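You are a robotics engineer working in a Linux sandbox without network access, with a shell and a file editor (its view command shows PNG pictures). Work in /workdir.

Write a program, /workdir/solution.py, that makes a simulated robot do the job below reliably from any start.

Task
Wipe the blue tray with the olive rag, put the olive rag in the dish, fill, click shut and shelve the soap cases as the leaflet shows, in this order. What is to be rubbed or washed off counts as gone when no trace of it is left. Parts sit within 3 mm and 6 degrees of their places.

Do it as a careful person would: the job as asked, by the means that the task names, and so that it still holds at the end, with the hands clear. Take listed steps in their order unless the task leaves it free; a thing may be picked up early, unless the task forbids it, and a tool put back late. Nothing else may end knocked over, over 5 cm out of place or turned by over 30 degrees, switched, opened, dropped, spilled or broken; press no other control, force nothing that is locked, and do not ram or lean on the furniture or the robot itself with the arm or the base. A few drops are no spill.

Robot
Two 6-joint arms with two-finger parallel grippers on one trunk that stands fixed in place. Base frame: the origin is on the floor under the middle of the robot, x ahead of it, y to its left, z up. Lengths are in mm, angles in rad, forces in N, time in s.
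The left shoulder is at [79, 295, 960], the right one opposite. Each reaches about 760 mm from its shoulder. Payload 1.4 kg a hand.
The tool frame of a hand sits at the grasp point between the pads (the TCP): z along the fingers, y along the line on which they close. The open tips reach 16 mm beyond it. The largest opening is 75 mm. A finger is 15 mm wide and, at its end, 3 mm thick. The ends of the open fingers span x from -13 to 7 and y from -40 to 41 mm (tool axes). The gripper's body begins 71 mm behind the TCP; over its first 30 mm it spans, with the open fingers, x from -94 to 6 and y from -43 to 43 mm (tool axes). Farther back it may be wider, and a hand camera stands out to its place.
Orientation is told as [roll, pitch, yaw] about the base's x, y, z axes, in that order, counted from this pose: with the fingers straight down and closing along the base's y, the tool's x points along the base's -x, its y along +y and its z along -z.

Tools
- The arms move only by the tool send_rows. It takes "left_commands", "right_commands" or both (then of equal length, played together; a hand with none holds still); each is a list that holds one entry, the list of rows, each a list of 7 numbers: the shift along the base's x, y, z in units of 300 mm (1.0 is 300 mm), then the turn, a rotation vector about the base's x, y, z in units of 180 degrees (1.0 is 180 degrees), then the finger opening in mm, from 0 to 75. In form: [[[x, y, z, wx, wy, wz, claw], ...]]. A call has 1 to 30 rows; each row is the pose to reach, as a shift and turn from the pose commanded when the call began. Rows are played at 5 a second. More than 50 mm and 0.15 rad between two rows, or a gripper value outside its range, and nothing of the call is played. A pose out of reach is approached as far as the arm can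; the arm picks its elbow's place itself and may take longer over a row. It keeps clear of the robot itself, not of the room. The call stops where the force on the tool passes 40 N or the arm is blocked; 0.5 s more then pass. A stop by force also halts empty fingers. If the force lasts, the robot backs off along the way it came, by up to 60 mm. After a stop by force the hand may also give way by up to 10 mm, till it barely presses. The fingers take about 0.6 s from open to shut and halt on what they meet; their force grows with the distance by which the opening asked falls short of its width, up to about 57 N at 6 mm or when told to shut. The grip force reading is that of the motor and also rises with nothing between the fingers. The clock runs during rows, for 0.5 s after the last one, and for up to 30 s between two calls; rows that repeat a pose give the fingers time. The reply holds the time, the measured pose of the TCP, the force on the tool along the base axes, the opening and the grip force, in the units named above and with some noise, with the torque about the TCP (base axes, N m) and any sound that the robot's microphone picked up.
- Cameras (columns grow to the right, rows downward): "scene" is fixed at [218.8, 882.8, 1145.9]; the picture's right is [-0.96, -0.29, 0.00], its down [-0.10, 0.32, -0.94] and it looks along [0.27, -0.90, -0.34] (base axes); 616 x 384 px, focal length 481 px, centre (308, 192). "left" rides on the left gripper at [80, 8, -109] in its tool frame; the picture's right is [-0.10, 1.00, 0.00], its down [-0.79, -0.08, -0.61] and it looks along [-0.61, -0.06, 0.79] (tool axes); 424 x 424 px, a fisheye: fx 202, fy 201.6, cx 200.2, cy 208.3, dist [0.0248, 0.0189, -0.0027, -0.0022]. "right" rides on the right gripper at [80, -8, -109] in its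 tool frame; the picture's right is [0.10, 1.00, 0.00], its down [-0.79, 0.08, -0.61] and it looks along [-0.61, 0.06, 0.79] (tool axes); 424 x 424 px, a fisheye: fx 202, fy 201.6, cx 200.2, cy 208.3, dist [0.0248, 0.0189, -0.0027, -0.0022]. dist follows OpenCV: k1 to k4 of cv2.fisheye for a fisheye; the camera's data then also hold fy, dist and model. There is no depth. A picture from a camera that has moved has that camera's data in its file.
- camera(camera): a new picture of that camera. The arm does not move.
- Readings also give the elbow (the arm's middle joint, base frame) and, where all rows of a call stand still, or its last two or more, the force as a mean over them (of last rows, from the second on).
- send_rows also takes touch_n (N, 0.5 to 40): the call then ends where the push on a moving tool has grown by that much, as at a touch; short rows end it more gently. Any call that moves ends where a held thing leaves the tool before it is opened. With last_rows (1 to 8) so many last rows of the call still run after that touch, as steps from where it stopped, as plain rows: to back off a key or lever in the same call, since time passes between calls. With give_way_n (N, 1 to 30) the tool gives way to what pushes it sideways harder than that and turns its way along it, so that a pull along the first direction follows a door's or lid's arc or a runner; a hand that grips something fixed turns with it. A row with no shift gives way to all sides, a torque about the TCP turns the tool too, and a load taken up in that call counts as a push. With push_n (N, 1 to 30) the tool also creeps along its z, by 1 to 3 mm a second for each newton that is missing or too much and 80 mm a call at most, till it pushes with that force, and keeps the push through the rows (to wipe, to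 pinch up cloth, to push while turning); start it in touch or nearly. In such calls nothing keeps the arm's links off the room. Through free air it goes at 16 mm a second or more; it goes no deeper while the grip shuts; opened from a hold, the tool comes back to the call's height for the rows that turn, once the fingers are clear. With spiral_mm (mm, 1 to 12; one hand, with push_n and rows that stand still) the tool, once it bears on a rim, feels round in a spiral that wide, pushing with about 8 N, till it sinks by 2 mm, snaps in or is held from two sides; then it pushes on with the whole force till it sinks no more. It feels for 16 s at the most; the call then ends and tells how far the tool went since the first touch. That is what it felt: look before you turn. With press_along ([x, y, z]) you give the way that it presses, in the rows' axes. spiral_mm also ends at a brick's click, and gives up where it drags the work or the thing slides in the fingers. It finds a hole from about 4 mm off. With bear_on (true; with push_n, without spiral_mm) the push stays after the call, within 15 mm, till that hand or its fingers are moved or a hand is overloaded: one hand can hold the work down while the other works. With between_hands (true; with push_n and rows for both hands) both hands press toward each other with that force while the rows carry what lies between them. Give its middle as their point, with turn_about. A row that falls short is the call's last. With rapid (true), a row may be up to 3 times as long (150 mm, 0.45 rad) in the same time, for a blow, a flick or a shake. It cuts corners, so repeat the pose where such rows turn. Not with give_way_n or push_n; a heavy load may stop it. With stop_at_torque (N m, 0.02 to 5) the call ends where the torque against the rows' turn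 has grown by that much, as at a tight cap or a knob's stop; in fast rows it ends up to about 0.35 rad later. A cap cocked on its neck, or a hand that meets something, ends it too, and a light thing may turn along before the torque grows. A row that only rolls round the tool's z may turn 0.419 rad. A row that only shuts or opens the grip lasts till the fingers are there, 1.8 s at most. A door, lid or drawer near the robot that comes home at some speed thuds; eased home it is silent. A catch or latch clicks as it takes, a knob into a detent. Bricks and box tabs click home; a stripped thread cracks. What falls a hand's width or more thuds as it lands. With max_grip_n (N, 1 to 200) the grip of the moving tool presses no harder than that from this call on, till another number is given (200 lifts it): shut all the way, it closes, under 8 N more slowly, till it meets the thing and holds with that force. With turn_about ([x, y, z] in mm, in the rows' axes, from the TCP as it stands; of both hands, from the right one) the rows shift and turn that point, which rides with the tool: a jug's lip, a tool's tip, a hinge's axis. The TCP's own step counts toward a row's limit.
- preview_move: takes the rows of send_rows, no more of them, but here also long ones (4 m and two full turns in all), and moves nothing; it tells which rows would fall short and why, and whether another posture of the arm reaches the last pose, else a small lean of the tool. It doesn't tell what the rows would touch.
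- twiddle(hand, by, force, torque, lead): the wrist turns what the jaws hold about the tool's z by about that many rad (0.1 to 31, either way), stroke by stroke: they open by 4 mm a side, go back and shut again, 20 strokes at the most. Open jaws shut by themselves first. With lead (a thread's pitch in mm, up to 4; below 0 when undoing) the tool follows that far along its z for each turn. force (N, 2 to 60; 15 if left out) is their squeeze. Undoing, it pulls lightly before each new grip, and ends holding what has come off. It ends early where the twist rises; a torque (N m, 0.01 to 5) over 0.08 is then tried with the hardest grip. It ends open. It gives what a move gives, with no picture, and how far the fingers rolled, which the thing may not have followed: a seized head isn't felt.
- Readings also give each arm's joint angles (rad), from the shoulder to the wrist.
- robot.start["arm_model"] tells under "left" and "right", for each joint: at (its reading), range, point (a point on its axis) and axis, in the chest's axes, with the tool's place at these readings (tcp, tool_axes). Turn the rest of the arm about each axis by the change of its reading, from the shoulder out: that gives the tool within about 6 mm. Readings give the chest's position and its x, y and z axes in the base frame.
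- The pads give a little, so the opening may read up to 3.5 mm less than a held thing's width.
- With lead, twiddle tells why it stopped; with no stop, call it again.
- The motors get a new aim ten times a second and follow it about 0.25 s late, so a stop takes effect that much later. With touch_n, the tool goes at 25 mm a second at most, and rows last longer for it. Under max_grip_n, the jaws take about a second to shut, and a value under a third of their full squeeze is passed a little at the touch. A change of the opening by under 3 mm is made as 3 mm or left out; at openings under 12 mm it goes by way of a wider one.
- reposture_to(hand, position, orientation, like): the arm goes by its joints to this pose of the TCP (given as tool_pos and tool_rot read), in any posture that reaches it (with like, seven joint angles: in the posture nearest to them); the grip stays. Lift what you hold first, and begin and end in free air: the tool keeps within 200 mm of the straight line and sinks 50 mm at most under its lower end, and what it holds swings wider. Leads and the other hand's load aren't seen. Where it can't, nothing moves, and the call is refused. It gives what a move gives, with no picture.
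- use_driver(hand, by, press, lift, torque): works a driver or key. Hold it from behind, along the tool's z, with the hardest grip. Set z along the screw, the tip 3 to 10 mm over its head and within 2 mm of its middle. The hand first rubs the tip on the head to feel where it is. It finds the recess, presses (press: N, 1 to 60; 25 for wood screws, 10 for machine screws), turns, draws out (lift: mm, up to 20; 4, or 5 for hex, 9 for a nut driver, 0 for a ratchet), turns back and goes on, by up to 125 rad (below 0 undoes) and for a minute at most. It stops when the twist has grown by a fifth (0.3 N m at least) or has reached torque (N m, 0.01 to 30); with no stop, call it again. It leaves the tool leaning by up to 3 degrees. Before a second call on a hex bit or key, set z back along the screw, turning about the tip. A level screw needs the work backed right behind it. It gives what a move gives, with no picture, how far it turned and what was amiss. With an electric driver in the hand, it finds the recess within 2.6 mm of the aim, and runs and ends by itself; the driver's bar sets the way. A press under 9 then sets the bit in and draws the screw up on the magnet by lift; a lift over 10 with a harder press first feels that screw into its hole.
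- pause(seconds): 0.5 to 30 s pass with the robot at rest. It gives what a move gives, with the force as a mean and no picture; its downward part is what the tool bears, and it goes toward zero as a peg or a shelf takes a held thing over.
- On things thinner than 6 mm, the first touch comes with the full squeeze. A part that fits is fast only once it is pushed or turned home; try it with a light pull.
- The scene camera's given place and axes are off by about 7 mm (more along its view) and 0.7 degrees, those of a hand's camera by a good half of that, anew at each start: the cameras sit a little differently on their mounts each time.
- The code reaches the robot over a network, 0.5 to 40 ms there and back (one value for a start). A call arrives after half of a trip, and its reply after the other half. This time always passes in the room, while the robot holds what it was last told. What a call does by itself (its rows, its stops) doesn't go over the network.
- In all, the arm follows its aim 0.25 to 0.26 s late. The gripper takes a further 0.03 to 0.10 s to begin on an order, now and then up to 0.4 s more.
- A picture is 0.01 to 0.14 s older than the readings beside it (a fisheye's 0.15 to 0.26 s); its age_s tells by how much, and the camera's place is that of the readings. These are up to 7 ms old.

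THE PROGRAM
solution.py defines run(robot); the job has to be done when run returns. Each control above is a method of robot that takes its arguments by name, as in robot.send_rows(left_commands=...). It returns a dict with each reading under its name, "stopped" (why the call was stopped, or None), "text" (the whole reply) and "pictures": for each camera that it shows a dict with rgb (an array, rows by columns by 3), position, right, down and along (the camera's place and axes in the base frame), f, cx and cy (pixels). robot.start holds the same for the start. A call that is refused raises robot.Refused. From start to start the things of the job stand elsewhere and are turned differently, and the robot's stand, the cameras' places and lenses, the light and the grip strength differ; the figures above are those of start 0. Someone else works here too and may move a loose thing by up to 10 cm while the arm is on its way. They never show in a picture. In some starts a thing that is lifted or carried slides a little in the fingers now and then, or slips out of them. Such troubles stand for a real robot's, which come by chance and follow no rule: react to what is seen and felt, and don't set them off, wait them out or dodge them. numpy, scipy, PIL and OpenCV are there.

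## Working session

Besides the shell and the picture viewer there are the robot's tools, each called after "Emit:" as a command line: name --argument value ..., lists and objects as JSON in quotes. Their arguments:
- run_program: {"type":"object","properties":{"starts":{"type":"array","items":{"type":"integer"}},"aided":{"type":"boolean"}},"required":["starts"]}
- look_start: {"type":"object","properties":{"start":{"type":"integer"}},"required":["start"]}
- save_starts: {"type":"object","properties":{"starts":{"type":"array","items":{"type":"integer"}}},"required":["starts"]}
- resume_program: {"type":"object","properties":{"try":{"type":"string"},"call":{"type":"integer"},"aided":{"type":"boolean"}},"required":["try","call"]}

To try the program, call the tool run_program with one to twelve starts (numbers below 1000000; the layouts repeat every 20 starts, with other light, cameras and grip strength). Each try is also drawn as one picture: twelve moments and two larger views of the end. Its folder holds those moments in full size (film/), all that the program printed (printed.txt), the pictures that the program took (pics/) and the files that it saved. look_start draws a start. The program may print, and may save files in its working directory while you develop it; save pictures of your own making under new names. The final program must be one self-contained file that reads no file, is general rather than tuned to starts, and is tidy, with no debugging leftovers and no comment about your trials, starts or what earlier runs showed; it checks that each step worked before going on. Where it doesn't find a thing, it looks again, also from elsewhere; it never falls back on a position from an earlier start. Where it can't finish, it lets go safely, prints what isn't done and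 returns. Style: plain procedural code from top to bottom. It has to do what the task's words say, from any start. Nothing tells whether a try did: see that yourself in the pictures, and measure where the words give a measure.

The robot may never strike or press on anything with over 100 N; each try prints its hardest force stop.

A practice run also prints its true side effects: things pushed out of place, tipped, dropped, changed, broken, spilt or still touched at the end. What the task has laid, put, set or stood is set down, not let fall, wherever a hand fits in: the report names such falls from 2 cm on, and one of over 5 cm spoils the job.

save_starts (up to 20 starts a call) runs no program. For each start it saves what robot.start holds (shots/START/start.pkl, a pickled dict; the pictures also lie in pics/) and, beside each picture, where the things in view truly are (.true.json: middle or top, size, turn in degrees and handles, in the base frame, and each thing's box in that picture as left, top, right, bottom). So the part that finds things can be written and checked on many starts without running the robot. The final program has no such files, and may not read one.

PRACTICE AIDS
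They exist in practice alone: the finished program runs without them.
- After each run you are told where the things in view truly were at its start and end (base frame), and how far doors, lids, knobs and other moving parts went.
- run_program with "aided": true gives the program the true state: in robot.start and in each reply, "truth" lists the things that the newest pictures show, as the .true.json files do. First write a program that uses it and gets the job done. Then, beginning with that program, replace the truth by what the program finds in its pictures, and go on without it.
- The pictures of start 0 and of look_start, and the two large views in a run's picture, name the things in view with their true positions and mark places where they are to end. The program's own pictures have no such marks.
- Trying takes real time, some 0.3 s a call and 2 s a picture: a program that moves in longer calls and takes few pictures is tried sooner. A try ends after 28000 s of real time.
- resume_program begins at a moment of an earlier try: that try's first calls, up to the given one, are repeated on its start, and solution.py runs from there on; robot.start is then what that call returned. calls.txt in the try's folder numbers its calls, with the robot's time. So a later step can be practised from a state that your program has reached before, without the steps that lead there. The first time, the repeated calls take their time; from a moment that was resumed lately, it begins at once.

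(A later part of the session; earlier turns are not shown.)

```bash
cd /workdir; cat src/c_see.py
```

```text
# ---------------------------------------------------------------- shapes

def ring(half_length, half_width, radius, z):
    arc = np.linspace(0, np.pi / 2, 7)
    corner = np.c_[half_length - radius * (1 - np.cos(arc)), half_width - radius * (1 - np.sin(arc)),
                   np.full(7, z)]
    return np.vstack([corner, corner[::-1] * [-1, 1, 1], corner * [-1, -1, 1], corner[::-1] * [1, -1, 1]])


def solid(half_length, half_width, radius, profile):
    """Corners of a rounded box; its profile lists (inset, height)."""
    return np.vstack([ring(half_length - inset, half_width - inset, max(radius - inset, 1), z)
                      for inset, z in profile])


def fillet(width, height, z):
    return [(width * (1 - np.cos(a)), z - height * (1 - np.sin(a))) for a in np.linspace(0, np.pi / 2, 5)]


def part(points, colour, noise=0.3):
    return SimpleNamespace(points=points, colour=colour, noise=noise)


SOAP_FOR = {"blue": "white", "pink": "yellow", "green": "purple"}
SHELF_TOP = 36.0
SHELF_PLACE = {"blue": 105.0, "pink": 0.0, "green": -105.0}
TRAY_FLOOR, TRAY_RIM, LID_SEAT = 2.6, 16.0, 10.0
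WIDTH = {"tray": 56, "soap": 38, "lid": 56, "case": 56}
TRAY = solid(44.0, 28.1, 17.2, fillet(6.2, -6, 0.2) + [(0, 9.2), (3.0, 15.2)])
CASE_FOOT = solid(44.25, 28.2, 17.2, fillet(4.8, -6, 0) + [(0, 8.0), (3.4, 15.4)])
SOAP = solid(32.05, 19.15, 13.4, fillet(3.5, -6.3, 0.8) + fillet(4.1, 6.0, 20.2))
LID = solid(43.95, 28.05, 17.0, [(0, 0)] + fillet(6.1, 6.7, 23.6))
EMBLEM = np.array([(18.35 * np.cos(a), 12.05 * np.sin(a), 23.6) for a in np.arange(32) * np.pi / 16])
DISH = solid(100, 85, 30, [(4, 0), (0, 28)])
SHELF_PLATE = solid(60, 170, 2, [(0, SHELF_TOP - 6), (0, SHELF_TOP)])
# Edges of the two open fingers as the left camera sees them (tool frame); the right is their mirror.
FINGERS = (np.array([[9.9, -59.8, -64.8], [10.8, -59.1, -56.3], [9.3, -43.5, -14.3], [8.2, -39.4, 13.5],
                     [6.4, -37.7, 15.9], [-3.9, -37.5, 15.3], [-18.6, -37.4, -2.2], [-43.5, -37.5, -39.4]]),
           np.array([[-37.8, 37.6, -34.2], [-16.7, 37.5, 0.4], [-3.6, 37.4, 15.1], [6.4, 37.7, 15.9],
                     [9.1, 39.2, 12.0], [9.6, 43.6, -15.0], [10.2, 52.8, -38.5], [10.9, 57.8, -52.7],
                     [9.5, 59.0, -66.3]]))
CONTRAST = {"blue": (-1, 0, 1), "pink": (1, -1, 0), "green": (-1, 1, 0),
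            "yellow": (0.5, 0.5, -1), "purple": (0.3, -1, 0.7)}
# Ranges of hue (degrees), saturation and value, where the table's grey has the value 100.
COLOURS = {"blue": (200, 240, 0.3, 1, 50, 400), "pink": (318, 358, 0.3, 1, 60, 400),
           "green": (120, 165, 0.36, 1, 40, 400), "yellow": (32, 58, 0.4, 1, 112, 400),
           "purple": (255, 300, 0.17, 1, 70, 400), "white": (0, 360, 0, 0.22, 148, 400),
           "olive": (35, 80, 0.24, 1, 25, 112)}
# Spreads of a thing's pose, in its own frame: what it may do between pictures, and after a mishap.
RESTING = np.array([0.25, 0.25, 0.01, 0.0002, 0.0002, 0.002])
HELD = np.array([0.4, 0.1, 0.4, 0.002, 0.008, 0.002])
NUDGED = np.array([5, 5, 0.01, 0.0002, 0.0002, 0.12])
SLIPPED = np.array([5, 0.7, 5, 0.03, 0.12, 0.03])
ANYWHERE = np.array([80, 80, 0, 0, 0, 0.2])
TUMBLED = np.array([6, 6, 6, 0.15, 0.15, 0.15])


def set_up_things():
    shapes = {"shelf": ("shelf", None, SHELF_PLATE, [
        part(ring(46.85, 32.55, 10.8, SHELF_TOP - 0.5) + [0, y, 0], colour)
        for colour, y in SHELF_PLACE.items()]),
        "dish": ("dish", "white", DISH, [part(DISH, "white", noise=1.5)])}
    for number, (colour, soap) in enumerate(SOAP_FOR.items()):
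        shapes[colour + " tray"] = ("tray", colour, TRAY, [part(TRAY, colour)])
        shapes[soap + " soap"] = ("soap", soap, SOAP, [part(SOAP, soap)])
        shapes[f"lid {number + 1}"] = ("lid", "yellow", LID, [part(EMBLEM, "yellow", noise=0.5), part(LID, "white")])
    for number, (name, (kind, colour, hull, parts)) in enumerate(shapes.items()):
        job.things[name] = SimpleNamespace(name=name, kind=kind, colour=colour, hull=hull, parts=parts,
                                           pose=None, hand=None, lost=True, fallen=False,
                                           rows=48 + 6 * number + np.arange(6))
    job.cov = np.eye(48 + 6 * len(shapes))


def becomes_case(tray):
    up = [0, 0, LID_SEAT]
    tray.kind, tray.hull = "case", np.vstack([CASE_FOOT, LID + up])
    tray.parts = [part(EMBLEM + up, "yellow", noise=0.5), part(LID + up, "white"), part(CASE_FOOT, tray.colour)]


def where(thing):
    return tool_now(thing.hand) @ thing.pose if thing.hand else thing.pose


def is_laid(thing):
    """Whether this is a soap that lies in a tray."""
    return thing.kind == "soap" and not thing.hand and thing.pose[2, 3] > TABLE + 1


def assume(thing, place, spread, hand=None):
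    """Start a thing's estimate afresh, on the table or (with hand) in that tool's frame."""
    thing.pose, thing.hand = place, hand
    job.cov[thing.rows] = job.cov[:, thing.rows] = 0
    loosen(thing, spread)


def loosen(thing, spread):
    job.cov[thing.rows, thing.rows] += np.square(spread)


def known_things(but=()):
    left_out = [thing.name for thing in but]
    return [thing for thing in job.things.values() if thing.pose is not None and thing.name not in left_out]


# ---------------------------------------------------------------- pictures

def project(view, points):
    """Pixels of points given in the frame of a fisheye camera."""
    radius = np.hypot(points[..., 0], points[..., 1]) + 1e-9
    angle = np.arctan2(radius, points[..., 2])
    scale = angle * np.polyval([*view.lens["dist"][::-1], 1], angle ** 2) / radius
    return (points[..., :2] * scale[..., None] * [view.lens["f"], view.lens["fy"]]
            + [view.lens["cx"], view.lens["cy"]])


def camera_now(view):
    arm = job.arms[view.hand]
    return correction(arm, view.angles)[0] @ view.read @ arm.mount


def take_view(hand, picture=None):
    """A picture in colours relative to the table's, with what the gripper leaves free of it."""
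    arm = job.arms[hand]
    if picture is None:
        come_to_rest(hand)
        picture = job.robot.camera(camera=hand)["pictures"][hand]
    read = pose(picture["position"])
    read[:3, :3] = Rotation.from_matrix(np.c_[picture["right"], picture["down"], picture["along"]]).as_matrix()
    view = SimpleNamespace(hand=hand, lens=picture, read=read, angles=arm.angles, gap=arm.gap,
                           in_tool=inverse(arm.read) @ read, rgb=np.float32(picture["rgb"]))
    rows, columns = np.indices(view.rgb.shape[:2])
    view.free = np.uint8((np.hypot(columns - picture["cx"], rows - picture["cy"]) < 218)
                         & ((rows < 275) | (np.abs(columns - picture["cx"]) > 140)))
    view.free[[0, -1]] = view.free[:, [0, -1]] = 0
    for finger in finger_edges(view):
        pixels = project(view, carry(inverse(view.in_tool @ arm.mount), finger))
        pixels = np.vstack([pixels, pixels[[-1, 0]] * [1, 0] + [0, 300]])
        cv2.fillPoly(view.free, [np.int32(np.round(pixels))], 0)
    if arm.gain is None:
        top, valid = from_above(view, TABLE, (360, 700, -500, 500), 8)
        arm.gain = np.float32(100 / np.median(top[valid], axis=0))
    view.rgb *= arm.gain
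    view.contrast = {colour: view.rgb @ np.float32(weights) for colour, weights in CONTRAST.items()}
    view.contrast["white"] = view.rgb
    view.rag = cv2.morphologyEx(np.uint8(has_colour(cv2.blur(view.rgb, (5, 5)), "olive")),
                                cv2.MORPH_OPEN, np.ones((7, 7))) > 0
    return view


def finger_edges(view):
    closed = (75 - view.gap) / 2
    return [(finger + [0, way * closed, 0]) * [1, SIDE[view.hand], 1] for finger, way in zip(FINGERS, (1, -1))]


def sample(image, pixels, method=cv2.INTER_LINEAR):
    pixels = np.float32(pixels)
    return cv2.remap(image, pixels[..., 0], pixels[..., 1], method, borderMode=cv2.BORDER_REPLICATE)


def from_above(view, z, box, size):
    """The picture laid on a level plane: rows run along x, columns along y, size mm each."""
    x, y = np.mgrid[box[0]:box[1]:size, box[2]:box[3]:size]
    return laid_on(view, np.stack([x, y, np.full(x.shape, z)], axis=-1))


def laid_on(view, points):
    """Colours at a grid of points, and which of them the camera sees well."""
    camera = camera_now(view)
    pixels = project(view, carry(inverse(camera), points))
    steep = camera[2, 3] - points[..., 2] > 0.3 * np.linalg.norm(points - camera[:3, 3], axis=-1)
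    return sample(view.rgb, pixels), (sample(view.free, pixels, cv2.INTER_NEAREST) > 0) & steep


def has_colour(rgb, colour):
    hsv = cv2.cvtColor(np.float32(rgb), cv2.COLOR_RGB2HSV)
    return np.all((hsv >= COLOURS[colour][::2]) & (hsv <= COLOURS[colour][1::2]), axis=-1)


def along_edges(view, starts, ends, spacing=2.5):
    """Evenly spread points on edges in the camera's frame, their pixels and the normals there."""
    lengths = np.linalg.norm(project(view, ends) - project(view, starts), axis=1) + 1e-9
    passed = np.r_[0, np.cumsum(lengths)]
    stops = np.arange(0.5, max(passed[-1] / spacing, 1)) * min(spacing, passed[-1])
    edge = np.searchsorted(passed, stops) - 1
    points = starts[edge] + (ends - starts)[edge] * ((stops - passed[edge]) / lengths[edge])[:, None]
    pixels = project(view, points)
    tangents = project(view, points + 0.01 * (ends - starts)[edge]) - pixels
    normals = tangents[:, ::-1] * [1, -1] / (np.linalg.norm(tangents, axis=1)[:, None] + 1e-12)
    return points, pixels, normals


def silhouette(view, corners):
    """Outline of a convex body whose corners are given in the camera's frame."""
    middle = corners.mean(axis=0) / np.linalg.norm(corners.mean(axis=0))
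    across = np.cross([0, 1, 0.01], middle)
    plane = corners @ np.c_[across, np.cross(middle, across)] / np.maximum(corners @ middle, 1)[:, None]
    hull = cv2.convexHull(np.float32(1000 * plane), returnPoints=False)[:, 0]
    return along_edges(view, corners[hull], corners[np.roll(hull, -1)])


def area_of(view, corners):
    """The mask of the pixels that a convex body covers."""
    outline = silhouette(view, carry(inverse(camera_now(view)), corners))[1]
    return cv2.fillPoly(np.zeros_like(view.free), [np.int32(np.round(outline))], 1)


def edge_response(image, pixels, normals, reach, line=False):
    """How strongly the image falls off, peaks (a line) or changes colour, at half-pixel steps along normals."""
    offsets = np.arange(-reach - 3, reach + 3.1, 0.5)
    spots = pixels[:, None] + normals[:, None] * offsets[:, None]
    aside = (normals[:, ::-1] * [1, -1])[:, None]
    values = sum(sample(image, spots + way * aside, cv2.INTER_CUBIC) for way in (-1, 0, 1)) / 3
    values = (values[:, :-2] + values[:, 1:-1] + values[:, 2:]) / 3
    if line:
        return values[:, 5:-5] - (values[:, :-10] + values[:, 10:]) / 2
    fall = values[:, 4:-6] - values[:, 6:-4]
    return fall if fall.ndim == 2 else np.sqrt(np.mean(fall ** 2, axis=2))


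def nearest_edges(response, expected, width):
    """Offsets (pixels) and strengths of the response's peaks near the expected offsets."""
    offsets = (np.arange(response.shape[1]) - response.shape[1] // 2)[1:-1] / 2
    left, middle, right = response[:, :-2], response[:, 1:-1], response[:, 2:]
    nearness = np.exp(-0.5 * ((offsets - np.reshape(expected, (-1, 1))) / width) ** 2)
    peaks = np.where((middle >= left) & (middle >= right), middle, 0)
    best = np.arange(len(response)), np.argmax(peaks * nearness, axis=1)
    bend = np.minimum(left[best] - 2 * middle[best] + right[best], -1e-6)
    return offsets[best[1]] + np.clip(0.25 * (left[best] - right[best]) / bend, -0.3, 0.3), peaks[best]


def best_shift(response, normals, reach):
    """Offsets along the normals for the shift of a whole outline that meets the most edges."""
    shifts = np.mgrid[-reach:reach + 0.1, -reach:reach + 0.1].reshape(2, -1).T
    shifts = shifts[np.linalg.norm(shifts, axis=1) <= reach]
    steps = np.int32(np.round(2 * shifts @ normals.T)) + response.shape[1] // 2
    broad = cv2.dilate(np.float32(np.sqrt(np.clip(response, 0, 40))), np.ones((1, 3)))
    scores = broad[np.arange(len(normals)), steps].sum(axis=1)
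    return normals @ shifts[np.argmax(scores * (1 - 0.15 * np.sum(shifts ** 2, axis=1) / reach ** 2))]


def misfit(view, points, targets, normals):
    """Distances of points (camera frame) from their edges, and how a twist changes them."""
    pixels = project(view, points)
    slopes = np.stack([np.sum((project(view, points + 0.01 * axis) - pixels) * normals, axis=1) / 0.01
                       for axis in np.eye(3)], axis=1)
    return np.sum((pixels - targets) * normals, axis=1), np.hstack([slopes, np.cross(points, slopes)])


def find_mount(views):
    """How a hand camera sits on its mount, from where it sees the fingers."""
    arm, twist = job.arms[views[0].hand], np.zeros(6)
    prior = np.diag(np.array([3.5] * 3 + [0.005] * 3) ** -2.0)
    for reach in (14, 10, 6, 3, 2, 2, 2):
        information, pull = prior.copy(), prior @ twist
        for view in views:
            edges = [carry(inverse(view.in_tool @ from_twist(twist)), finger) for finger in finger_edges(view)]
            points, pixels, normals = along_edges(view, np.vstack([edge[:-1] for edge in edges]),
                                                  np.vstack([edge[1:] for edge in edges]))
            normals *= SIDE[view.hand]
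            darkness = -np.minimum(view.rgb.max(axis=2), 110 if reach > 2 else 255)
            response = edge_response(darkness, pixels, normals, reach + 1)
            expected = best_shift(response, normals, reach) if reach == 14 else 0
            offsets, strengths = nearest_edges(response, expected, max(reach / 3, 1.5))
            slopes = -misfit(view, points, pixels, normals)[1]
            weights = (strengths > 5) / (1 + (offsets / (0.3 * reach)) ** 2) / (0.3 * reach) ** 2
            information += slopes.T @ (slopes * weights[:, None])
            pull -= slopes.T @ (weights * offsets)
        twist -= np.linalg.solve(information, pull)
    arm.mount = from_twist(twist)


# ---------------------------------------------------------------- filter

def relative_motion(view, things):
    """For each thing its pose in the camera's frame, and the twist there per error of the state."""
    to_camera = inverse(camera_now(view))
    tools, slopes = {}, {}
    for hand, arm in job.arms.items():
        fix, twists = correction(arm, arm.angles)
        tools[hand] = fix @ arm.read
        slopes[hand] = np.zeros((6, len(job.cov)))
        slopes[hand][:, arm.rows] = adjoint(to_camera) @ twists
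    result = {}
    for thing in things:
        seen = to_camera @ (tools[thing.hand] @ thing.pose if thing.hand else thing.pose)
        motion = slopes[thing.hand] - slopes[view.hand] if thing.hand else -slopes[view.hand]
        motion[:, thing.rows] = adjoint(seen)
        result[thing.name] = seen, motion
    return result


def is_exposed(thing, points):
    """Which points of a thing can't be behind a tray's rim, or in the dish's own shadow."""
< truncated lines 294-301 >
...ines of these things, as far as nearer things leave them free."""
    placed = relative_motion(view, known_things())
    middles = {thing.name: carry(placed[thing.name][0], thing.hull.mean(axis=0)) for thing in known_things()}
    levels = {thing.name: round((where(thing)[2, 3] - TABLE) / 4) + 6 * (thing.kind == "shelf")
              for thing in known_things()}
    free, found = view.free.copy(), []
    for name in sorted(placed, key=lambda name: (-levels[name], np.linalg.norm(middles[name]))):
        thing, (seen, motion), distance = job.things[name], placed[name], np.linalg.norm(middles[name])
        if middles[name][2] < 0.2 * distance or not 175 * (thing.kind == "dish") < distance < 520:
            continue
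        for piece in thing.parts if name in [each.name for each in things] else []:
            clear = cv2.erode(free if piece.colour == "yellow" else free & ~view.rag, np.ones((5, 5)))
            points, pixels, normals = silhouette(view, carry(seen, piece.points))
            cv2.fillPoly(free, [np.int32(np.round(pixels))], 0)
            own = carry(inverse(seen), points)
            usable = (sample(clear, pixels[None], cv2.INTER_NEAREST)[0] > 0) & is_exposed(thing, own)
            if thing.kind == "shelf":
                over_rail = abs(inverse(seen)[1, 3]) > 150
                usable &= -points @ seen[:3, 2] > (0.6 if over_rail else 0.3) * np.linalg.norm(points, axis=1)
            if usable.sum() < 8:
                continue
            points, pixels, normals, own = points[usable], pixels[usable], normals[usable], own[usable]
            reach, expected = 2, 0
            if search:
                slopes = misfit(view, points, pixels, normals)[1] @ motion
                reach = int(np.clip(3 * np.sqrt(np.sum(slopes @ job.cov * slopes, axis=1).mean()), 4, 18))
            response = edge_response(view.contrast[piece.colour], pixels, normals, reach + 2, thing.kind == "shelf")
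            if search:
                expected = best_shift(response, normals, reach)
            offsets, strengths = nearest_edges(response, expected, 2.0 if search else 1.5)
            shaded = (own[:, 2] < 7) & (not thing.hand)
            noise = np.hypot(0.33, piece.noise * view.lens["f"] / distance) * (1 + 0.7 * shaded)
            found.append(SimpleNamespace(thing=thing, own=own, targets=pixels + offsets[:, None] * normals,
                                         normals=normals, noise=noise,
                                         sharp=strengths > (5 if piece.colour == "white" else 3)))
        cv2.fillPoly(free, [np.int32(np.round(silhouette(view, carry(seen, thing.hull))[1]))], 0)
    return found


def snapshot():
    return ({hand: arm.error.copy() for hand, arm in job.arms.items()},
            {thing.name: thing.pose for thing in known_things()}, job.cov.copy())


def restore(saved, change=None):
    """Put the state back to a snapshot, plus a change."""
    change = np.zeros(len(job.cov)) if change is None else change
    for hand, error in saved[0].items():
        job.arms[hand].error = error + change[job.arms[hand].rows]
    for name, place in saved[1].items():
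        job.things[name].pose = place @ from_twist(change[job.things[name].rows])
    job.cov = saved[2].copy()


def fit(view, things):
    """Iterated Kalman update; gives for each thing in view the share of its outline that fits."""
    saved, change = snapshot(), np.zeros(len(job.cov))
    prior, shares = np.linalg.inv(job.cov), {}
    for slack in (6, 2, 1, 1):
        edges = measure(view, things, search=slack == 6)
        for _ in range(2):
            placed = relative_motion(view, things)
            information, pull, shares = prior.copy(), prior @ change, {}
            for edge in edges:
                seen, motion = placed[edge.thing.name]
                errors, slopes = misfit(view, carry(seen, edge.own), edge.targets, edge.normals)
                weights = edge.sharp / (1 + (errors / (1.5 * edge.noise * slack)) ** 2) ** (1 + (slack == 1))
                weights *= min(0.5, 25 / len(errors)) / (edge.noise ** 2 * slack)
                information += motion.T @ (slopes.T @ (slopes * weights[:, None])) @ motion
                pull += motion.T @ (slopes.T @ (weights * errors))
                shares.setdefault(edge.thing.name, []).extend(edge.sharp & (np.abs(errors) < 2.2 * edge.noise))
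            change -= np.linalg.solve(information, pull)
            restore(saved, change)
    covariance = np.linalg.inv(information)
    job.cov = (covariance + covariance.T) / 2
    return {name: np.mean(fits) for name, fits in shares.items() if len(fits) >= (80 if name == "shelf" else 16)}


# ---------------------------------------------------------------- finding things

SEARCH_BOX = (240, 900, -640, 640)
# For each kind: the height at which to seek its colour, and the least and most area (mm2).
BLOB = {"tray": (9, 2800, 8500), "soap": (13, 1500, 4800), "lid": (24, 300, 1150),
        "case": (34, 300, 1500), "dish": (16, 14000, 50000), "rag": (5, 2500, 45000)}
# Turns (degrees) from a patch's long side at which a thing is sought, and with them leans for a fallen one.
TURNS = (0, 23, -23, 90, 45, -45, 68, -68)
LEANS = ([(turn, (0, 0, 0)) for turn in TURNS]
         + [(turn, lean) for turn in TURNS[:3] for lean in ((0.4, 0, 0), (-0.4, 0, 0), (0, 0.35, 0), (0, -0.35, 0))])


def blobs(view, colour, kind, floor=TABLE):
    """Patches of a colour on a floor, as (x, y, yaw of the long side, outline), largest first."""
    height, least, most = BLOB[kind]
    top, valid = from_above(view, floor + height, SEARCH_BOX, 2)
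    mask = cv2.morphologyEx(np.uint8(has_colour(top, colour) & valid), cv2.MORPH_CLOSE, np.ones((2, 2)))
    mask = cv2.morphologyEx(mask, cv2.MORPH_OPEN, np.ones((3, 3)))
    result = []
    for contour in sorted(cv2.findContours(mask, cv2.RETR_EXTERNAL, cv2.CHAIN_APPROX_NONE)[0],
                          key=cv2.contourArea, reverse=True):
        outline = np.float32(2 * contour[:, 0, ::-1] + SEARCH_BOX[::2] - 2)
        if least < cv2.contourArea(cv2.convexHull(outline)) < most:
            (x, y), (length, width), angle = cv2.minAreaRect(outline)
            result.append((x, y, half_turn((angle + 90 * (width > length)) * DEG), outline))
    return result


def shelf_guesses(view):
    """The pose at which the shelf's three outlines best match lines of their colours."""
    box = (420, 800, -340, 340)
    top, valid = from_above(view, TABLE + SHELF_TOP, box, 2)
    lines = {}
    for colour in SHELF_PLACE:
        contrast = top @ np.float32(CONTRAST[colour])
        peak = cv2.morphologyEx(cv2.blur(contrast, (2, 2)), cv2.MORPH_TOPHAT, np.ones((7, 7)))
        lines[colour] = cv2.dilate(np.float32(np.clip(peak, 0, 14) * valid), np.ones((2, 2)))
    best = (0, None)
    for yaw in np.arange(-30, 31, 2) * DEG:
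        score = 0
        for piece in job.things["shelf"].parts:
            kernel = np.zeros((121, 161), np.float32)
            outline = carry(flat(0, 0, yaw), piece.points)[:, 1::-1] / 2 + [80, 60]
            cv2.polylines(kernel, [np.int32(np.round(outline))], True, 1)
            score = score + cv2.filter2D(lines[piece.colour], -1, kernel / kernel.sum(),
                                         borderType=cv2.BORDER_CONSTANT)
        row, column = np.unravel_index(np.argmax(score), score.shape)
        if score[row, column] > best[0]:
            best = (score[row, column], (box[0] + 2 * row - 2, box[2] + 2 * column - 2, yaw))
    return [best[1]] if best[0] > 18 else []


def stands_out(view, thing):
    """Whether a thing's colour fills its outline, as far as its contents let it, and ends there."""
    if thing.kind == "shelf" or thing.hand:
        return True
    piece = thing.parts[0]
    inside = area_of(view, carry(thing.pose, piece.points))
    around = cv2.dilate(inside, np.ones((11, 11))) > cv2.dilate(inside, np.ones((5, 5)))
    coloured, free = has_colour(view.rgb, piece.colour), view.free > 0
    if thing.kind == "dish":
        return is_unprinted(view, inside) and np.sum(coloured & free & around) < 0.25 * np.sum(free & around)
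    return (np.sum(coloured & free & inside) > (0.1 if thing.kind == "tray" else 0.3) * inside.sum()
            and np.sum((coloured | ~free) & around) < 0.3 * around.sum())


def is_unprinted(view, area):
    """Whether most of an area is seen, and shows no print as the leaflet does."""
    dark = cv2.morphologyEx(cv2.blur(view.rgb.max(axis=2), (2, 2)), cv2.MORPH_BLACKHAT, np.ones((7, 7))) > 20
    bare = cv2.erode(area & view.free & ~view.rag, np.ones((7, 7)))
    return np.sum(area & view.free) > 0.55 * area.sum() and np.sum(dark & bare) < 0.05 * area.sum()


def resting_height(thing, x, y):
    """The height of what a thing at this place would stand on."""
    for other in known_things(but=[thing]):
        own = np.abs(carry(inverse(where(other)), (x, y, TABLE)))
        if other.kind == "shelf" and own[0] < 60 and own[1] < 165:
            return TABLE + SHELF_TOP
        if other.kind == "tray" and thing.kind == "soap" and own[0] < 16 and own[1] < 12:
            return TABLE + TRAY_FLOOR
    return TABLE


def lies_well(thing):
    """Whether a thing lies level on the table, on the shelf or in a tray."""
    x, y, z = thing.pose[:3, 3]
    return tilt_of(thing.pose) < 5 * DEG and abs(z - resting_height(thing, x, y)) < 4.5


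def spots_for(view, thing, floor):
    """Patches of a thing's colour that no other thing explains, the nearest to its last place first."""
    taken = [where(other)[:2, 3] for other in known_things(but=[thing])
             if not other.lost and other.kind != "shelf" and not is_laid(other)
             and thing.parts[0].colour in [piece.colour for piece in other.parts]]
    spots = blobs(view, thing.parts[0].colour, thing.kind, floor)
    if thing.kind == "tray":
        spots += blobs(view, SOAP_FOR[thing.colour], "soap", floor)
    spots = [spot[:3] for spot in spots if all(np.linalg.norm(place - spot[:2]) > 30 for place in taken)]
    last = (0, 0) if thing.pose is None else thing.pose[:2, 3]
    return sorted(spots, key=lambda spot: np.linalg.norm(np.subtract(last, spot[:2])))


def guesses_for(view, thing):
    """Poses and spreads from which to seek a thing's outline."""
    if thing.hand:
        return [(thing.pose @ pose((0, 0, slide), (0, pitch, 0)), SLIPPED)
                for pitch in (0, 0.25, -0.25, 0.5, -0.5) for slide in (0, -8, -16, -24, 8)]
    guesses = [] if thing.pose is None else [(thing.pose, NUDGED)]
    if thing.kind == "shelf":
        return guesses + [(flat(*spot), NUDGED) for spot in shelf_guesses(view)]
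    for floor in [TABLE] + thing.fallen * [TABLE + SHELF_TOP]:
        for x, y, yaw in spots_for(view, thing, floor):
            z = resting_height(thing, x, y)
            if abs(z - floor) < 5:
                guesses += [(flat(x, y, yaw + turn * DEG, z), NUDGED) for turn in TURNS]
    for floor in thing.fallen * [TABLE + 8, TABLE + 24, TABLE + 42]:
        for x, y, yaw in spots_for(view, thing, floor)[:1]:
            if np.linalg.norm(camera_now(view)[:3, 3] - (x, y, floor)) < 300:
                guesses += [(flat(x, y, yaw + turn * DEG, floor) @ pose(turn=lean), TUMBLED) for turn, lean in LEANS]
    return guesses


def find(view, thing, least):
    """Seek a pose at which more than this share of a thing's outline fits; None if there is none."""
    saved, was, best = snapshot(), thing.pose, None
    for guess, spread in guesses_for(view, thing):
        assume(thing, guess, spread, thing.hand)
        share = fit(view, [thing]).get(thing.name, 0) - 0.08 * (spread is TUMBLED)
        if share > least and stands_out(view, thing):
            best, least = (thing.pose, spread if thing.hand else spread + ANYWHERE), share
        restore(saved)
        thing.pose = was
        if best and least > 0.85:
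            break
    return best


def realign(view, sightings):
    """Put it down to the arm's readings that all these things are seen out of their places."""
    rows = job.arms[view.hand].rows
    job.cov[rows, rows] += (ARM_SPREAD / 2) ** 2
    errors, slopes = [], []
    for name, (seen, motion) in relative_motion(view, [job.things[name] for name in sightings]).items():
        target = project(view, sightings[name][0][:3, 3])
        error, slope = misfit(view, np.tile(seen[:3, 3], (2, 1)), target, np.eye(2))
        errors.extend(error)
        slopes.extend(slope @ motion)
    errors, slopes, weights = np.array(errors), np.array(slopes), np.full(len(errors), 0.1)
    for _ in range(8):
        change = -np.linalg.solve(np.linalg.inv(job.cov) + slopes.T * weights @ slopes, slopes.T * weights @ errors)
        weights = 1 / (2 + (errors + slopes @ change) ** 2)
    restore(snapshot(), change)


def update(view, realigned=False):
    """Feed a picture to the filter, and seek in it the things that are not where expected."""
    for thing in known_things():
        loosen(thing, HELD if thing.hand else RESTING * (0.2 if thing.kind == "shelf" else 1))
    saved, trusted = snapshot(), [thing for thing in known_things() if not thing.lost]
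    view.shares = shares = fit(view, trusted)
    doubtful = [thing for thing in job.things.values()
                if thing.lost or shares.get(thing.name, 1) < (0.8 if thing.hand else 0.75)]
    if not doubtful:
        return view
    restore(saved)
    fit(view, known_things(but=doubtful))
    fresh = {}
    for thing in sorted(doubtful, key=lambda each: each.kind == "soap"):
        least = 0.6 if thing.kind in ("lid", "case") else 0.68
        found = find(view, thing, max(least, shares.get(thing.name, 0) + 0.12))
        thing.lost = not found and shares.get(thing.name, 0) < 0.4
        if found:
            fresh[thing.name] = found
            assume(thing, *found, thing.hand)
    sightings = relative_motion(view, [thing for thing in trusted
                                       if thing.name in shares and not thing.lost and not thing.hand])
    restore(saved)
    if not realigned and len(fresh.keys() & sightings) >= max(3, len(sightings) / 3):
        realign(view, sightings)
        for thing in doubtful:
            thing.lost = thing.name not in shares
        return update(view, True)
    for name, found in fresh.items():
        assume(job.things[name], *found, job.things[name].hand)
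    for thing in known_things():
        bed_down(thing)
    view.shares = fit(view, [thing for thing in known_things() if not thing.lost])
    return view


def bed_down(thing):
    """Put a thing that is seen to lie well exactly on what is under it."""
    x, y, z = thing.pose[:3, 3]
    floor = resting_height(thing, x, y)
    if not thing.hand and lies_well(thing) and (abs(z - floor) > 1 or tilt_of(thing.pose) > DEG):
        assume(thing, flat(x, y, yaw_of(thing.pose), floor), NUDGED)


def look(hand):
    return update(take_view(hand))


def sees(view, *things):
    return all(view.shares.get(thing.name, 0) >= 0.55 for thing in things)
```

```bash
cd /workdir; sed -n 290,304p src/c_see.py; cat src/d_plan.py
```

```text
def is_exposed(thing, points):
    """Which points of a thing can't be behind a tray's rim, or in the dish's own shadow."""
    heights = carry(where(thing), points)[:, 2] - TABLE
    if thing.kind == "soap" and thing.hand:
        return heights > TRAY_RIM + 1
    return heights > (20 if thing.kind == "dish" else 11 if is_laid(thing) else -np.inf)


def measure(view, things, search):
    """Edges near the expected outlines of these things, as far as nearer things leave them free."""
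    placed = relative_motion(view, known_things())
    middles = {thing.name: carry(placed[thing.name][0], thing.hull.mean(axis=0)) for thing in known_things()}
    levels = {thing.name: round((where(thing)[2, 3] - TABLE) / 4) + 6 * (thing.kind == "shelf")
# ---------------------------------------------------------------- planning

# How far above a thing's underside the fingertips take it, and with what force.
GRIPS = {"tray": (3.5, 10), "soap": (10.0, 12), "laid soap": (14.2, 11), "lid": (6.0, 9),
         "case": (4.0, 14), "cornered case": (20.5, 14)}
GRIP_CHOICES = [(tilt, along) for tilt in range(0, 51, 5) for along in (0, -7, -14)]
BOTH_WAYS = np.array([np.eye(4), pose(turn=(0, 0, np.pi))])
FINGERTIPS = np.array([(6.4, 0, 15.9), (-3.9, 0, 15.3)])


def hand_points(hand, opening):
    """Points on the fingers, the gripper's body and the camera, and the room that each needs."""
    fingers = np.vstack([np.linspace(edge[:-1], edge[1:], 2, endpoint=False).reshape(-1, 3) for edge in FINGERS])
    fingers[:, 1] -= np.sign(fingers[:, 1]) * (75 - opening) / 2
    body = [(x, y, -71) for x in (-94, -44, 6) for y in (-43, 0, 43)]
    camera = [(x, 8 * SIDE[hand], -109) for x in (30, 55, 80)]
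    return np.vstack([fingers, body, camera]), np.r_[[0] * len(fingers), [3] * len(body), 12, 12, 22]


def distance_to(thing, points):
    """Distances of points from the block that a thing takes up."""
    own, size = carry(inverse(thing.pose), points), thing.hull.max(axis=0)
    radius = 0 if thing.kind == "shelf" else 14
    aside = np.linalg.norm(np.maximum(np.abs(own[..., :2]) - size[:2] + radius, 0), axis=-1)
    rails = (thing.kind == "shelf") & ((np.abs(own[..., 1]) > 154) | (own[..., 0] > 52))
    return np.hypot(np.maximum(aside - radius, 0), np.maximum(own[..., 2] - size[2] - 17 * rails, 0))


def room_around(points, ignored):
    standing = [thing for thing in known_things(but=ignored) if not thing.hand]
    return np.min([distance_to(thing, points) for thing in standing], axis=0)


def placed_points(places, points):
    return points @ np.swapaxes(places[..., :3, :3], -1, -2) + places[..., None, :3, 3]


def clearance(hand, tools, opening, ignored=(), load=np.zeros((0, 3))):
    """Least distance of the hand and its load, at each of these poses, from what is around."""
    points, room = hand_points(hand, opening)
    points, room = placed_points(tools, np.vstack([points, load])), np.r_[room, np.zeros(len(load))]
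    over_table = np.where(room > 0, points[..., 2] - TABLE, np.inf)
    return (np.minimum(over_table, room_around(points, ignored)) - room).min(axis=-1)


def footprint(thing):
    half = thing.hull.max(axis=0) - 2
    return np.array([(x * half[0], y * half[1], 0) for x in np.linspace(-1, 1, 5) for y in (-1, 0, 1)])


def gap_to_shelf(thing):
    return distance_to(job.things["shelf"], carry(where(thing), footprint(thing))).min()


def lies_free(thing):
    """Whether a thing lies level, and neither on nor under a thing that it doesn't belong with."""
    others = [other for other in known_things(but=[thing])
              if other.kind != "shelf" and not (other.hand or other.lost or is_laid(other) or is_laid(thing))]
    core = carry(thing.pose, 0.7 * footprint(thing))
    return lies_well(thing) and all(distance_to(other, core).min() > 0 for other in others)


def grip_poses(grip):
    """The tool's pose in a thing's frame for each choice of tilt and offset along the thing."""
    tools = np.array([tool_pose((0, 0, 0), 0, tilt * DEG) for tilt, _ in GRIP_CHOICES])
    tools[:, 2, 3] = GRIPS[grip][0] - placed_points(tools, FINGERTIPS)[..., 2].min(axis=1)
    tools[:, 0, 3] = [along for _, along in GRIP_CHOICES] - 10 * tools[:, 0, 2]
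    return tools


def grip_costs(grip, places, ignored):
    """Cost by place, hand, grip choice and way round; with ignored as None only reach counts."""
    tools = np.reshape(places, (-1, 1, 1, 4, 4)) @ BOTH_WAYS @ grip_poses(grip)[:, None]
    awkward = np.array([[abs(tilt - 10) / 2 - 0.7 * along] for tilt, along in GRIP_CHOICES])
    costs = []
    for hand in SIDE:
        spare = np.minimum(leeway(hand, tools), leeway(hand, raised(tools, 50)))
        cost = np.where(spare > 0, awkward + 60 * np.maximum(0.12 - spare, 0), np.inf)
        if ignored is not None:
            room = clearance(hand, tools[spare > 0], WIDTH[grip.split()[-1]] + 10, ignored)
            cost[spare > 0] += np.where(room > 1, 4 * np.maximum(8 - room, 0), np.inf)
        costs.append(cost)
    return np.stack(costs, axis=1)


def route_costs(grip, starts, goals, ignored):
    """Cost of the best single grip that takes a thing from each start to each goal."""
    return sum(grip_costs(grip, places, ignored).min(axis=-1) for places in (starts, goals)).min(axis=(1, 2))


def grip_of(thing):
    if thing.kind == "case" and np.isinf(grip_costs("case", level(thing), [thing])).all():
        return "cornered case"
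    return "laid soap" if is_laid(thing) else thing.kind


def level(thing):
    """A thing's pose as if it lay level, with its middle where it is."""
    middle = thing.hull[:, 2].max() / 2
    x, y, z = carry(where(thing), (0, 0, middle))
    return flat(x, y, yaw_of(where(thing)), max(z - middle, TABLE))


def contents_and_base(thing):
    """The thing with whatever it lies in or holds, none of which is in the way of gripping it."""
    return [other for other in known_things() if other.kind != "shelf"
            and np.linalg.norm(where(other)[:2, 3] - where(thing)[:2, 3]) < 20]


def plan_move(thing, goal, ignored):
    """The hand, the grip and the hand's headings at both ends for taking a thing to a goal, or None."""
    places = np.array([level(thing), goal])
    costs = grip_costs(grip_of(thing), places, contents_and_base(thing) + ignored)
    total = costs.min(axis=-1).sum(axis=0)
    total[[hand not in free_hands() for hand in SIDE]] = np.inf
    if not np.isfinite(total.min()):
        return None
    hand, choice = np.unravel_index(np.argmin(total), total.shape)
    headings = [yaw_of(place) for place in places @ BOTH_WAYS[costs[:, hand, choice].argmin(axis=-1)]]
    return SimpleNamespace(hand=list(SIDE)[hand], grip=grip_poses(grip_of(thing))[choice], cost=total.min(),
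                           start=headings[0], end=headings[1], detours=0)


def best_spot(thing, cost_from_there):
    """The free spot on the table that is best for a thing to be taken to, and its cost."""
    spots = np.array([flat(x, y, yaw * DEG) for x in range(385, 530, 16) for y in range(-420, 421, 14)
                      for yaw in range(-60, 61, 15)])
    ignored, outlines = contents_and_base(thing), placed_points(spots, footprint(thing))
    room = room_around(outlines, ignored).min(axis=-1)
    if job.rag is not None:
        room = np.minimum(room, np.linalg.norm(outlines[..., :2] - job.rag, axis=-1).min(axis=-1) - 85)
    spots, cramped = spots[room > 10], 1.5 * np.maximum(30 - room[room > 10], 0)
    for obstacles in (None, ignored):
        costs = cramped + route_costs(grip_of(thing), level(thing), spots, obstacles) + cost_from_there(spots, obstacles)
        order = np.argsort(costs)[:60]
        spots, cramped, costs = spots[order], cramped[order], costs[order]
    return spots[0], costs[0]


def plan_drag(thing):
    """The hand, and its tool's path on a thing's top, that shift it to where it can be gripped."""
    ignored, start = contents_and_base(thing), turned_toward(level(thing), 0)
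    x, y = start[:2, 3]
    shifts = np.array([pose((ahead, aside, 0)) for ahead in range(-120, 91, 15) for aside in range(-120, 121, 15)
                       if np.hypot(ahead, aside) > 20 and x + ahead > 380
                       and resting_height(thing, x + ahead - 20, y + aside) == resting_height(thing, x, y)])
    sweeps = np.linspace(np.eye(4), shifts, 9, axis=1)
    room = room_around(placed_points(sweeps @ raised(start, 10), footprint(thing)), ignored).min(axis=-1)
    costs = (grip_costs(thing.kind, shifts @ start, ignored).min(axis=(1, 2, 3))
             + 0.1 * np.linalg.norm(shifts[:, :3, 3], axis=1) + 3 * np.maximum(10 - room, 0).sum(axis=1))
    costs[room.min(axis=1) < np.minimum(room[:, 0], 3) - 0.5] = np.inf
    top = carry(start, (-14, 0, TRAY_FLOOR if thing.kind == "tray" else thing.hull[:, 2].max()))
    for tilt in range(10, 61, 5):
        tools = np.array([tool_pose(top, heading * DEG, tilt * DEG) @ pose(-FINGERTIPS[0])
                          for heading in range(-70, 71, 5)])
        for choice in np.argsort(costs)[:min(np.isfinite(costs).sum(), 10)]:
            paths = sweeps[choice] @ tools[:, None]
            for hand in free_hands(y):
                spare = leeway(hand, paths) + (0.04 if tilt >= 35 else -0.02)
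                merit = np.minimum(150 * spare, clearance(hand, paths, 14, ignored)).min(axis=1)
                if merit.max() > 1:
                    return hand, paths[np.argmax(merit)]
    raise Trouble(f"no hand gets at the {thing.name}")


def outward(hand, point):
    """The level direction from a hand's shoulder to a point."""
    offset = np.subtract(point[:2], job.arms[hand].shoulder[:2, 3])
    return offset / np.linalg.norm(offset)


def reaching(hand, point, most_tilt=50, along=None):
    """The steepest tool pose that brings the fingertips to a point, if asked rolled to lie along a yaw."""
    heading = np.arctan2(*outward(hand, point)[::-1])
    roll = 0 if along is None else half_turn(heading - along)
    for tilt in range(0, most_tilt + 1, 5):
        tool = tool_pose(point, heading, tilt * DEG) @ pose((0, 0, -16), (0, 0, roll))
        if min(leeway(hand, tool), leeway(hand, raised(tool, 80))) > 0.04:
            break
    return tool


# ---------------------------------------------------------------- getting about

LOOKOUTS = ((500, 290, 950, 20), (500, 130, 930, 25), (440, 60, 870, 15), (400, 300, 900, 5),
            (620, 250, 920, 35), (480, 460, 920, 15), (560, 60, 900, 40))


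def held_by(hand):
    return next((thing for thing in known_things() if thing.hand == hand), None)


def parking_pose(hand):
    return tool_pose((300, 400 * SIDE[hand], 950), 0)


def park(hand):
    if SIDE[hand] * tool_now(hand)[1, 3] < 330 or tool_now(hand)[0, 3] > 350:
        go_over(hand, parking_pose(hand), None, 130)


def travel(hand, goal, opening=None, lowest=45):
    """Take the other hand out of the way, then go to a tool pose."""
    park("left" if hand == "right" else "right")
    return go_over(hand, goal, opening, lowest)


def within_reach(hand, tool):
    """The tool pose, drawn toward the shoulder as far as the arm needs to reach it."""
    arm = job.arms[hand]
    back = (arm.shoulder[:3, 3] - tool[:3, 3]) * [1, 1, 0]
    for _ in range(20):
        if solve_angles(arm, tool)[2] > 0.45:
            break
        tool = pose(5 * back / np.linalg.norm(back)) @ tool
    return tool


def load_of(hand):
    """Points on the underside of what a hand holds, in its tool frame."""
    thing = held_by(hand)
    return carry(thing.pose, footprint(thing)) if thing else np.zeros((0, 3))


def clear_above(hand, tool, room=14):
    """The tool pose, raised till the hand and its load keep clear of what is around."""
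    while clearance(hand, tool, job.arms[hand].gap, (), load_of(hand)) < room:
        tool = raised(tool, 4)
    return tool


def go_over(hand, goal, opening, lowest):
    """Go to a tool pose, just high enough to pass over whatever stands in the way."""
    start, load = tool_now(hand), load_of(hand)
    for height in np.arange(TABLE + lowest, TABLE + 220, 8):
        ends = [within_reach(hand, raised(end, height - end[2, 3])) if height > end[2, 3] else end
                for end in (start, goal)]
        path = np.array([between(*ends, share) for share in np.linspace(0, 1, 25)])
        if clearance(hand, path, max(job.arms[hand].gap, opening or 0), (), load).min() > 14:
            break
    step = 24 if len(load) else 35
    if height > start[2, 3] + 4 and not move(hand, ends[0], step=step):
        return False
    if height > goal[2, 3] + 4 and not move(hand, ends[1], opening, step):
        return False
    return move(hand, goal, opening, step)


def lookout(hand, x, y, z, tilt):
    position = (x, y * SIDE[hand], z)
    return tool_pose(position, 0.6 * np.arctan2(*outward(hand, position)[::-1]), tilt * DEG)


def survey():
    """Look the table over with both hand cameras, which also measures the arms' errors."""
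    for hand in SIDE:
        views = [take_view(hand, job.robot.start["pictures"][hand])] if hand == "left" else []
        move("right", parking_pose("right"), 75)
        for place in LOOKOUTS[:4]:
            move(hand, lookout(hand, *place), 75)
            views.append(take_view(hand))
            find_mount(views[-3:])
            update(views[-1])
        move(hand, parking_pose(hand))
    locate_if_lost(*job.things.values())


def free_hands(y=0):
    """The hands that hold nothing, the one nearer to this y first."""
    return sorted((hand for hand in SIDE if job.arms[hand].opening > 0), key=lambda hand: -SIDE[hand] * y)


def view_from_above(hand, point):
    """A tool pose from which the hand's camera has a near, steep view of a point."""
    shoulder = job.arms[hand].shoulder[:2, 3]
    distance = min(np.linalg.norm(point[:2] - shoulder) + 25, 610)
    return reaching(hand, (*(shoulder + distance * outward(hand, point)), point[2] + 75), 40)


def near_views(point, hands):
    """Pictures from over a point, by those of the hands that get near it."""
    for hand in hands:
        if np.linalg.norm(point[:2] - job.arms[hand].shoulder[:2, 3]) < 760:
            travel(hand, view_from_above(hand, point), 75)
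            yield look(hand)


def search_views(last, hints=lambda view: []):
    """Pictures from over a thing's last known place, then from all round and over what they hint at."""
    hands = free_hands(0 if last is None else last[1])
    if last is not None:
        yield from near_views(last, hands)
    for hand in hands:
        for place in LOOKOUTS:
            travel(hand, lookout(hand, *place), 75)
            view = look(hand)
            yield view
            for x, y, _ in hints(view)[:1]:
                yield from near_views(np.array([x, y, TABLE + 15]), [hand])
    for hand in SIDE.keys() - hands:
        for place in LOOKOUTS[:2]:
            travel(hand, lookout(hand, *place), lowest=125)
            yield look(hand)


def locate(thing):
    """Get a fresh sight of a thing, wherever it is; a large one is looked at from higher up."""
    last = None if thing.pose is None else raised(thing.pose, max(thing.hull.max() - 60, 0))[:3, 3]
    for view in search_views(last, lambda view: spots_for(view, thing, TABLE) if thing.kind in BLOB else []):
        if sees(view, thing):
            return view
        thing.fallen = last is not None and thing.kind in WIDTH
    raise Trouble(f"the {thing.name} can't be found")


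def locate_if_lost(*things):
    for thing in things:
        if thing.lost:
            locate(thing)
```

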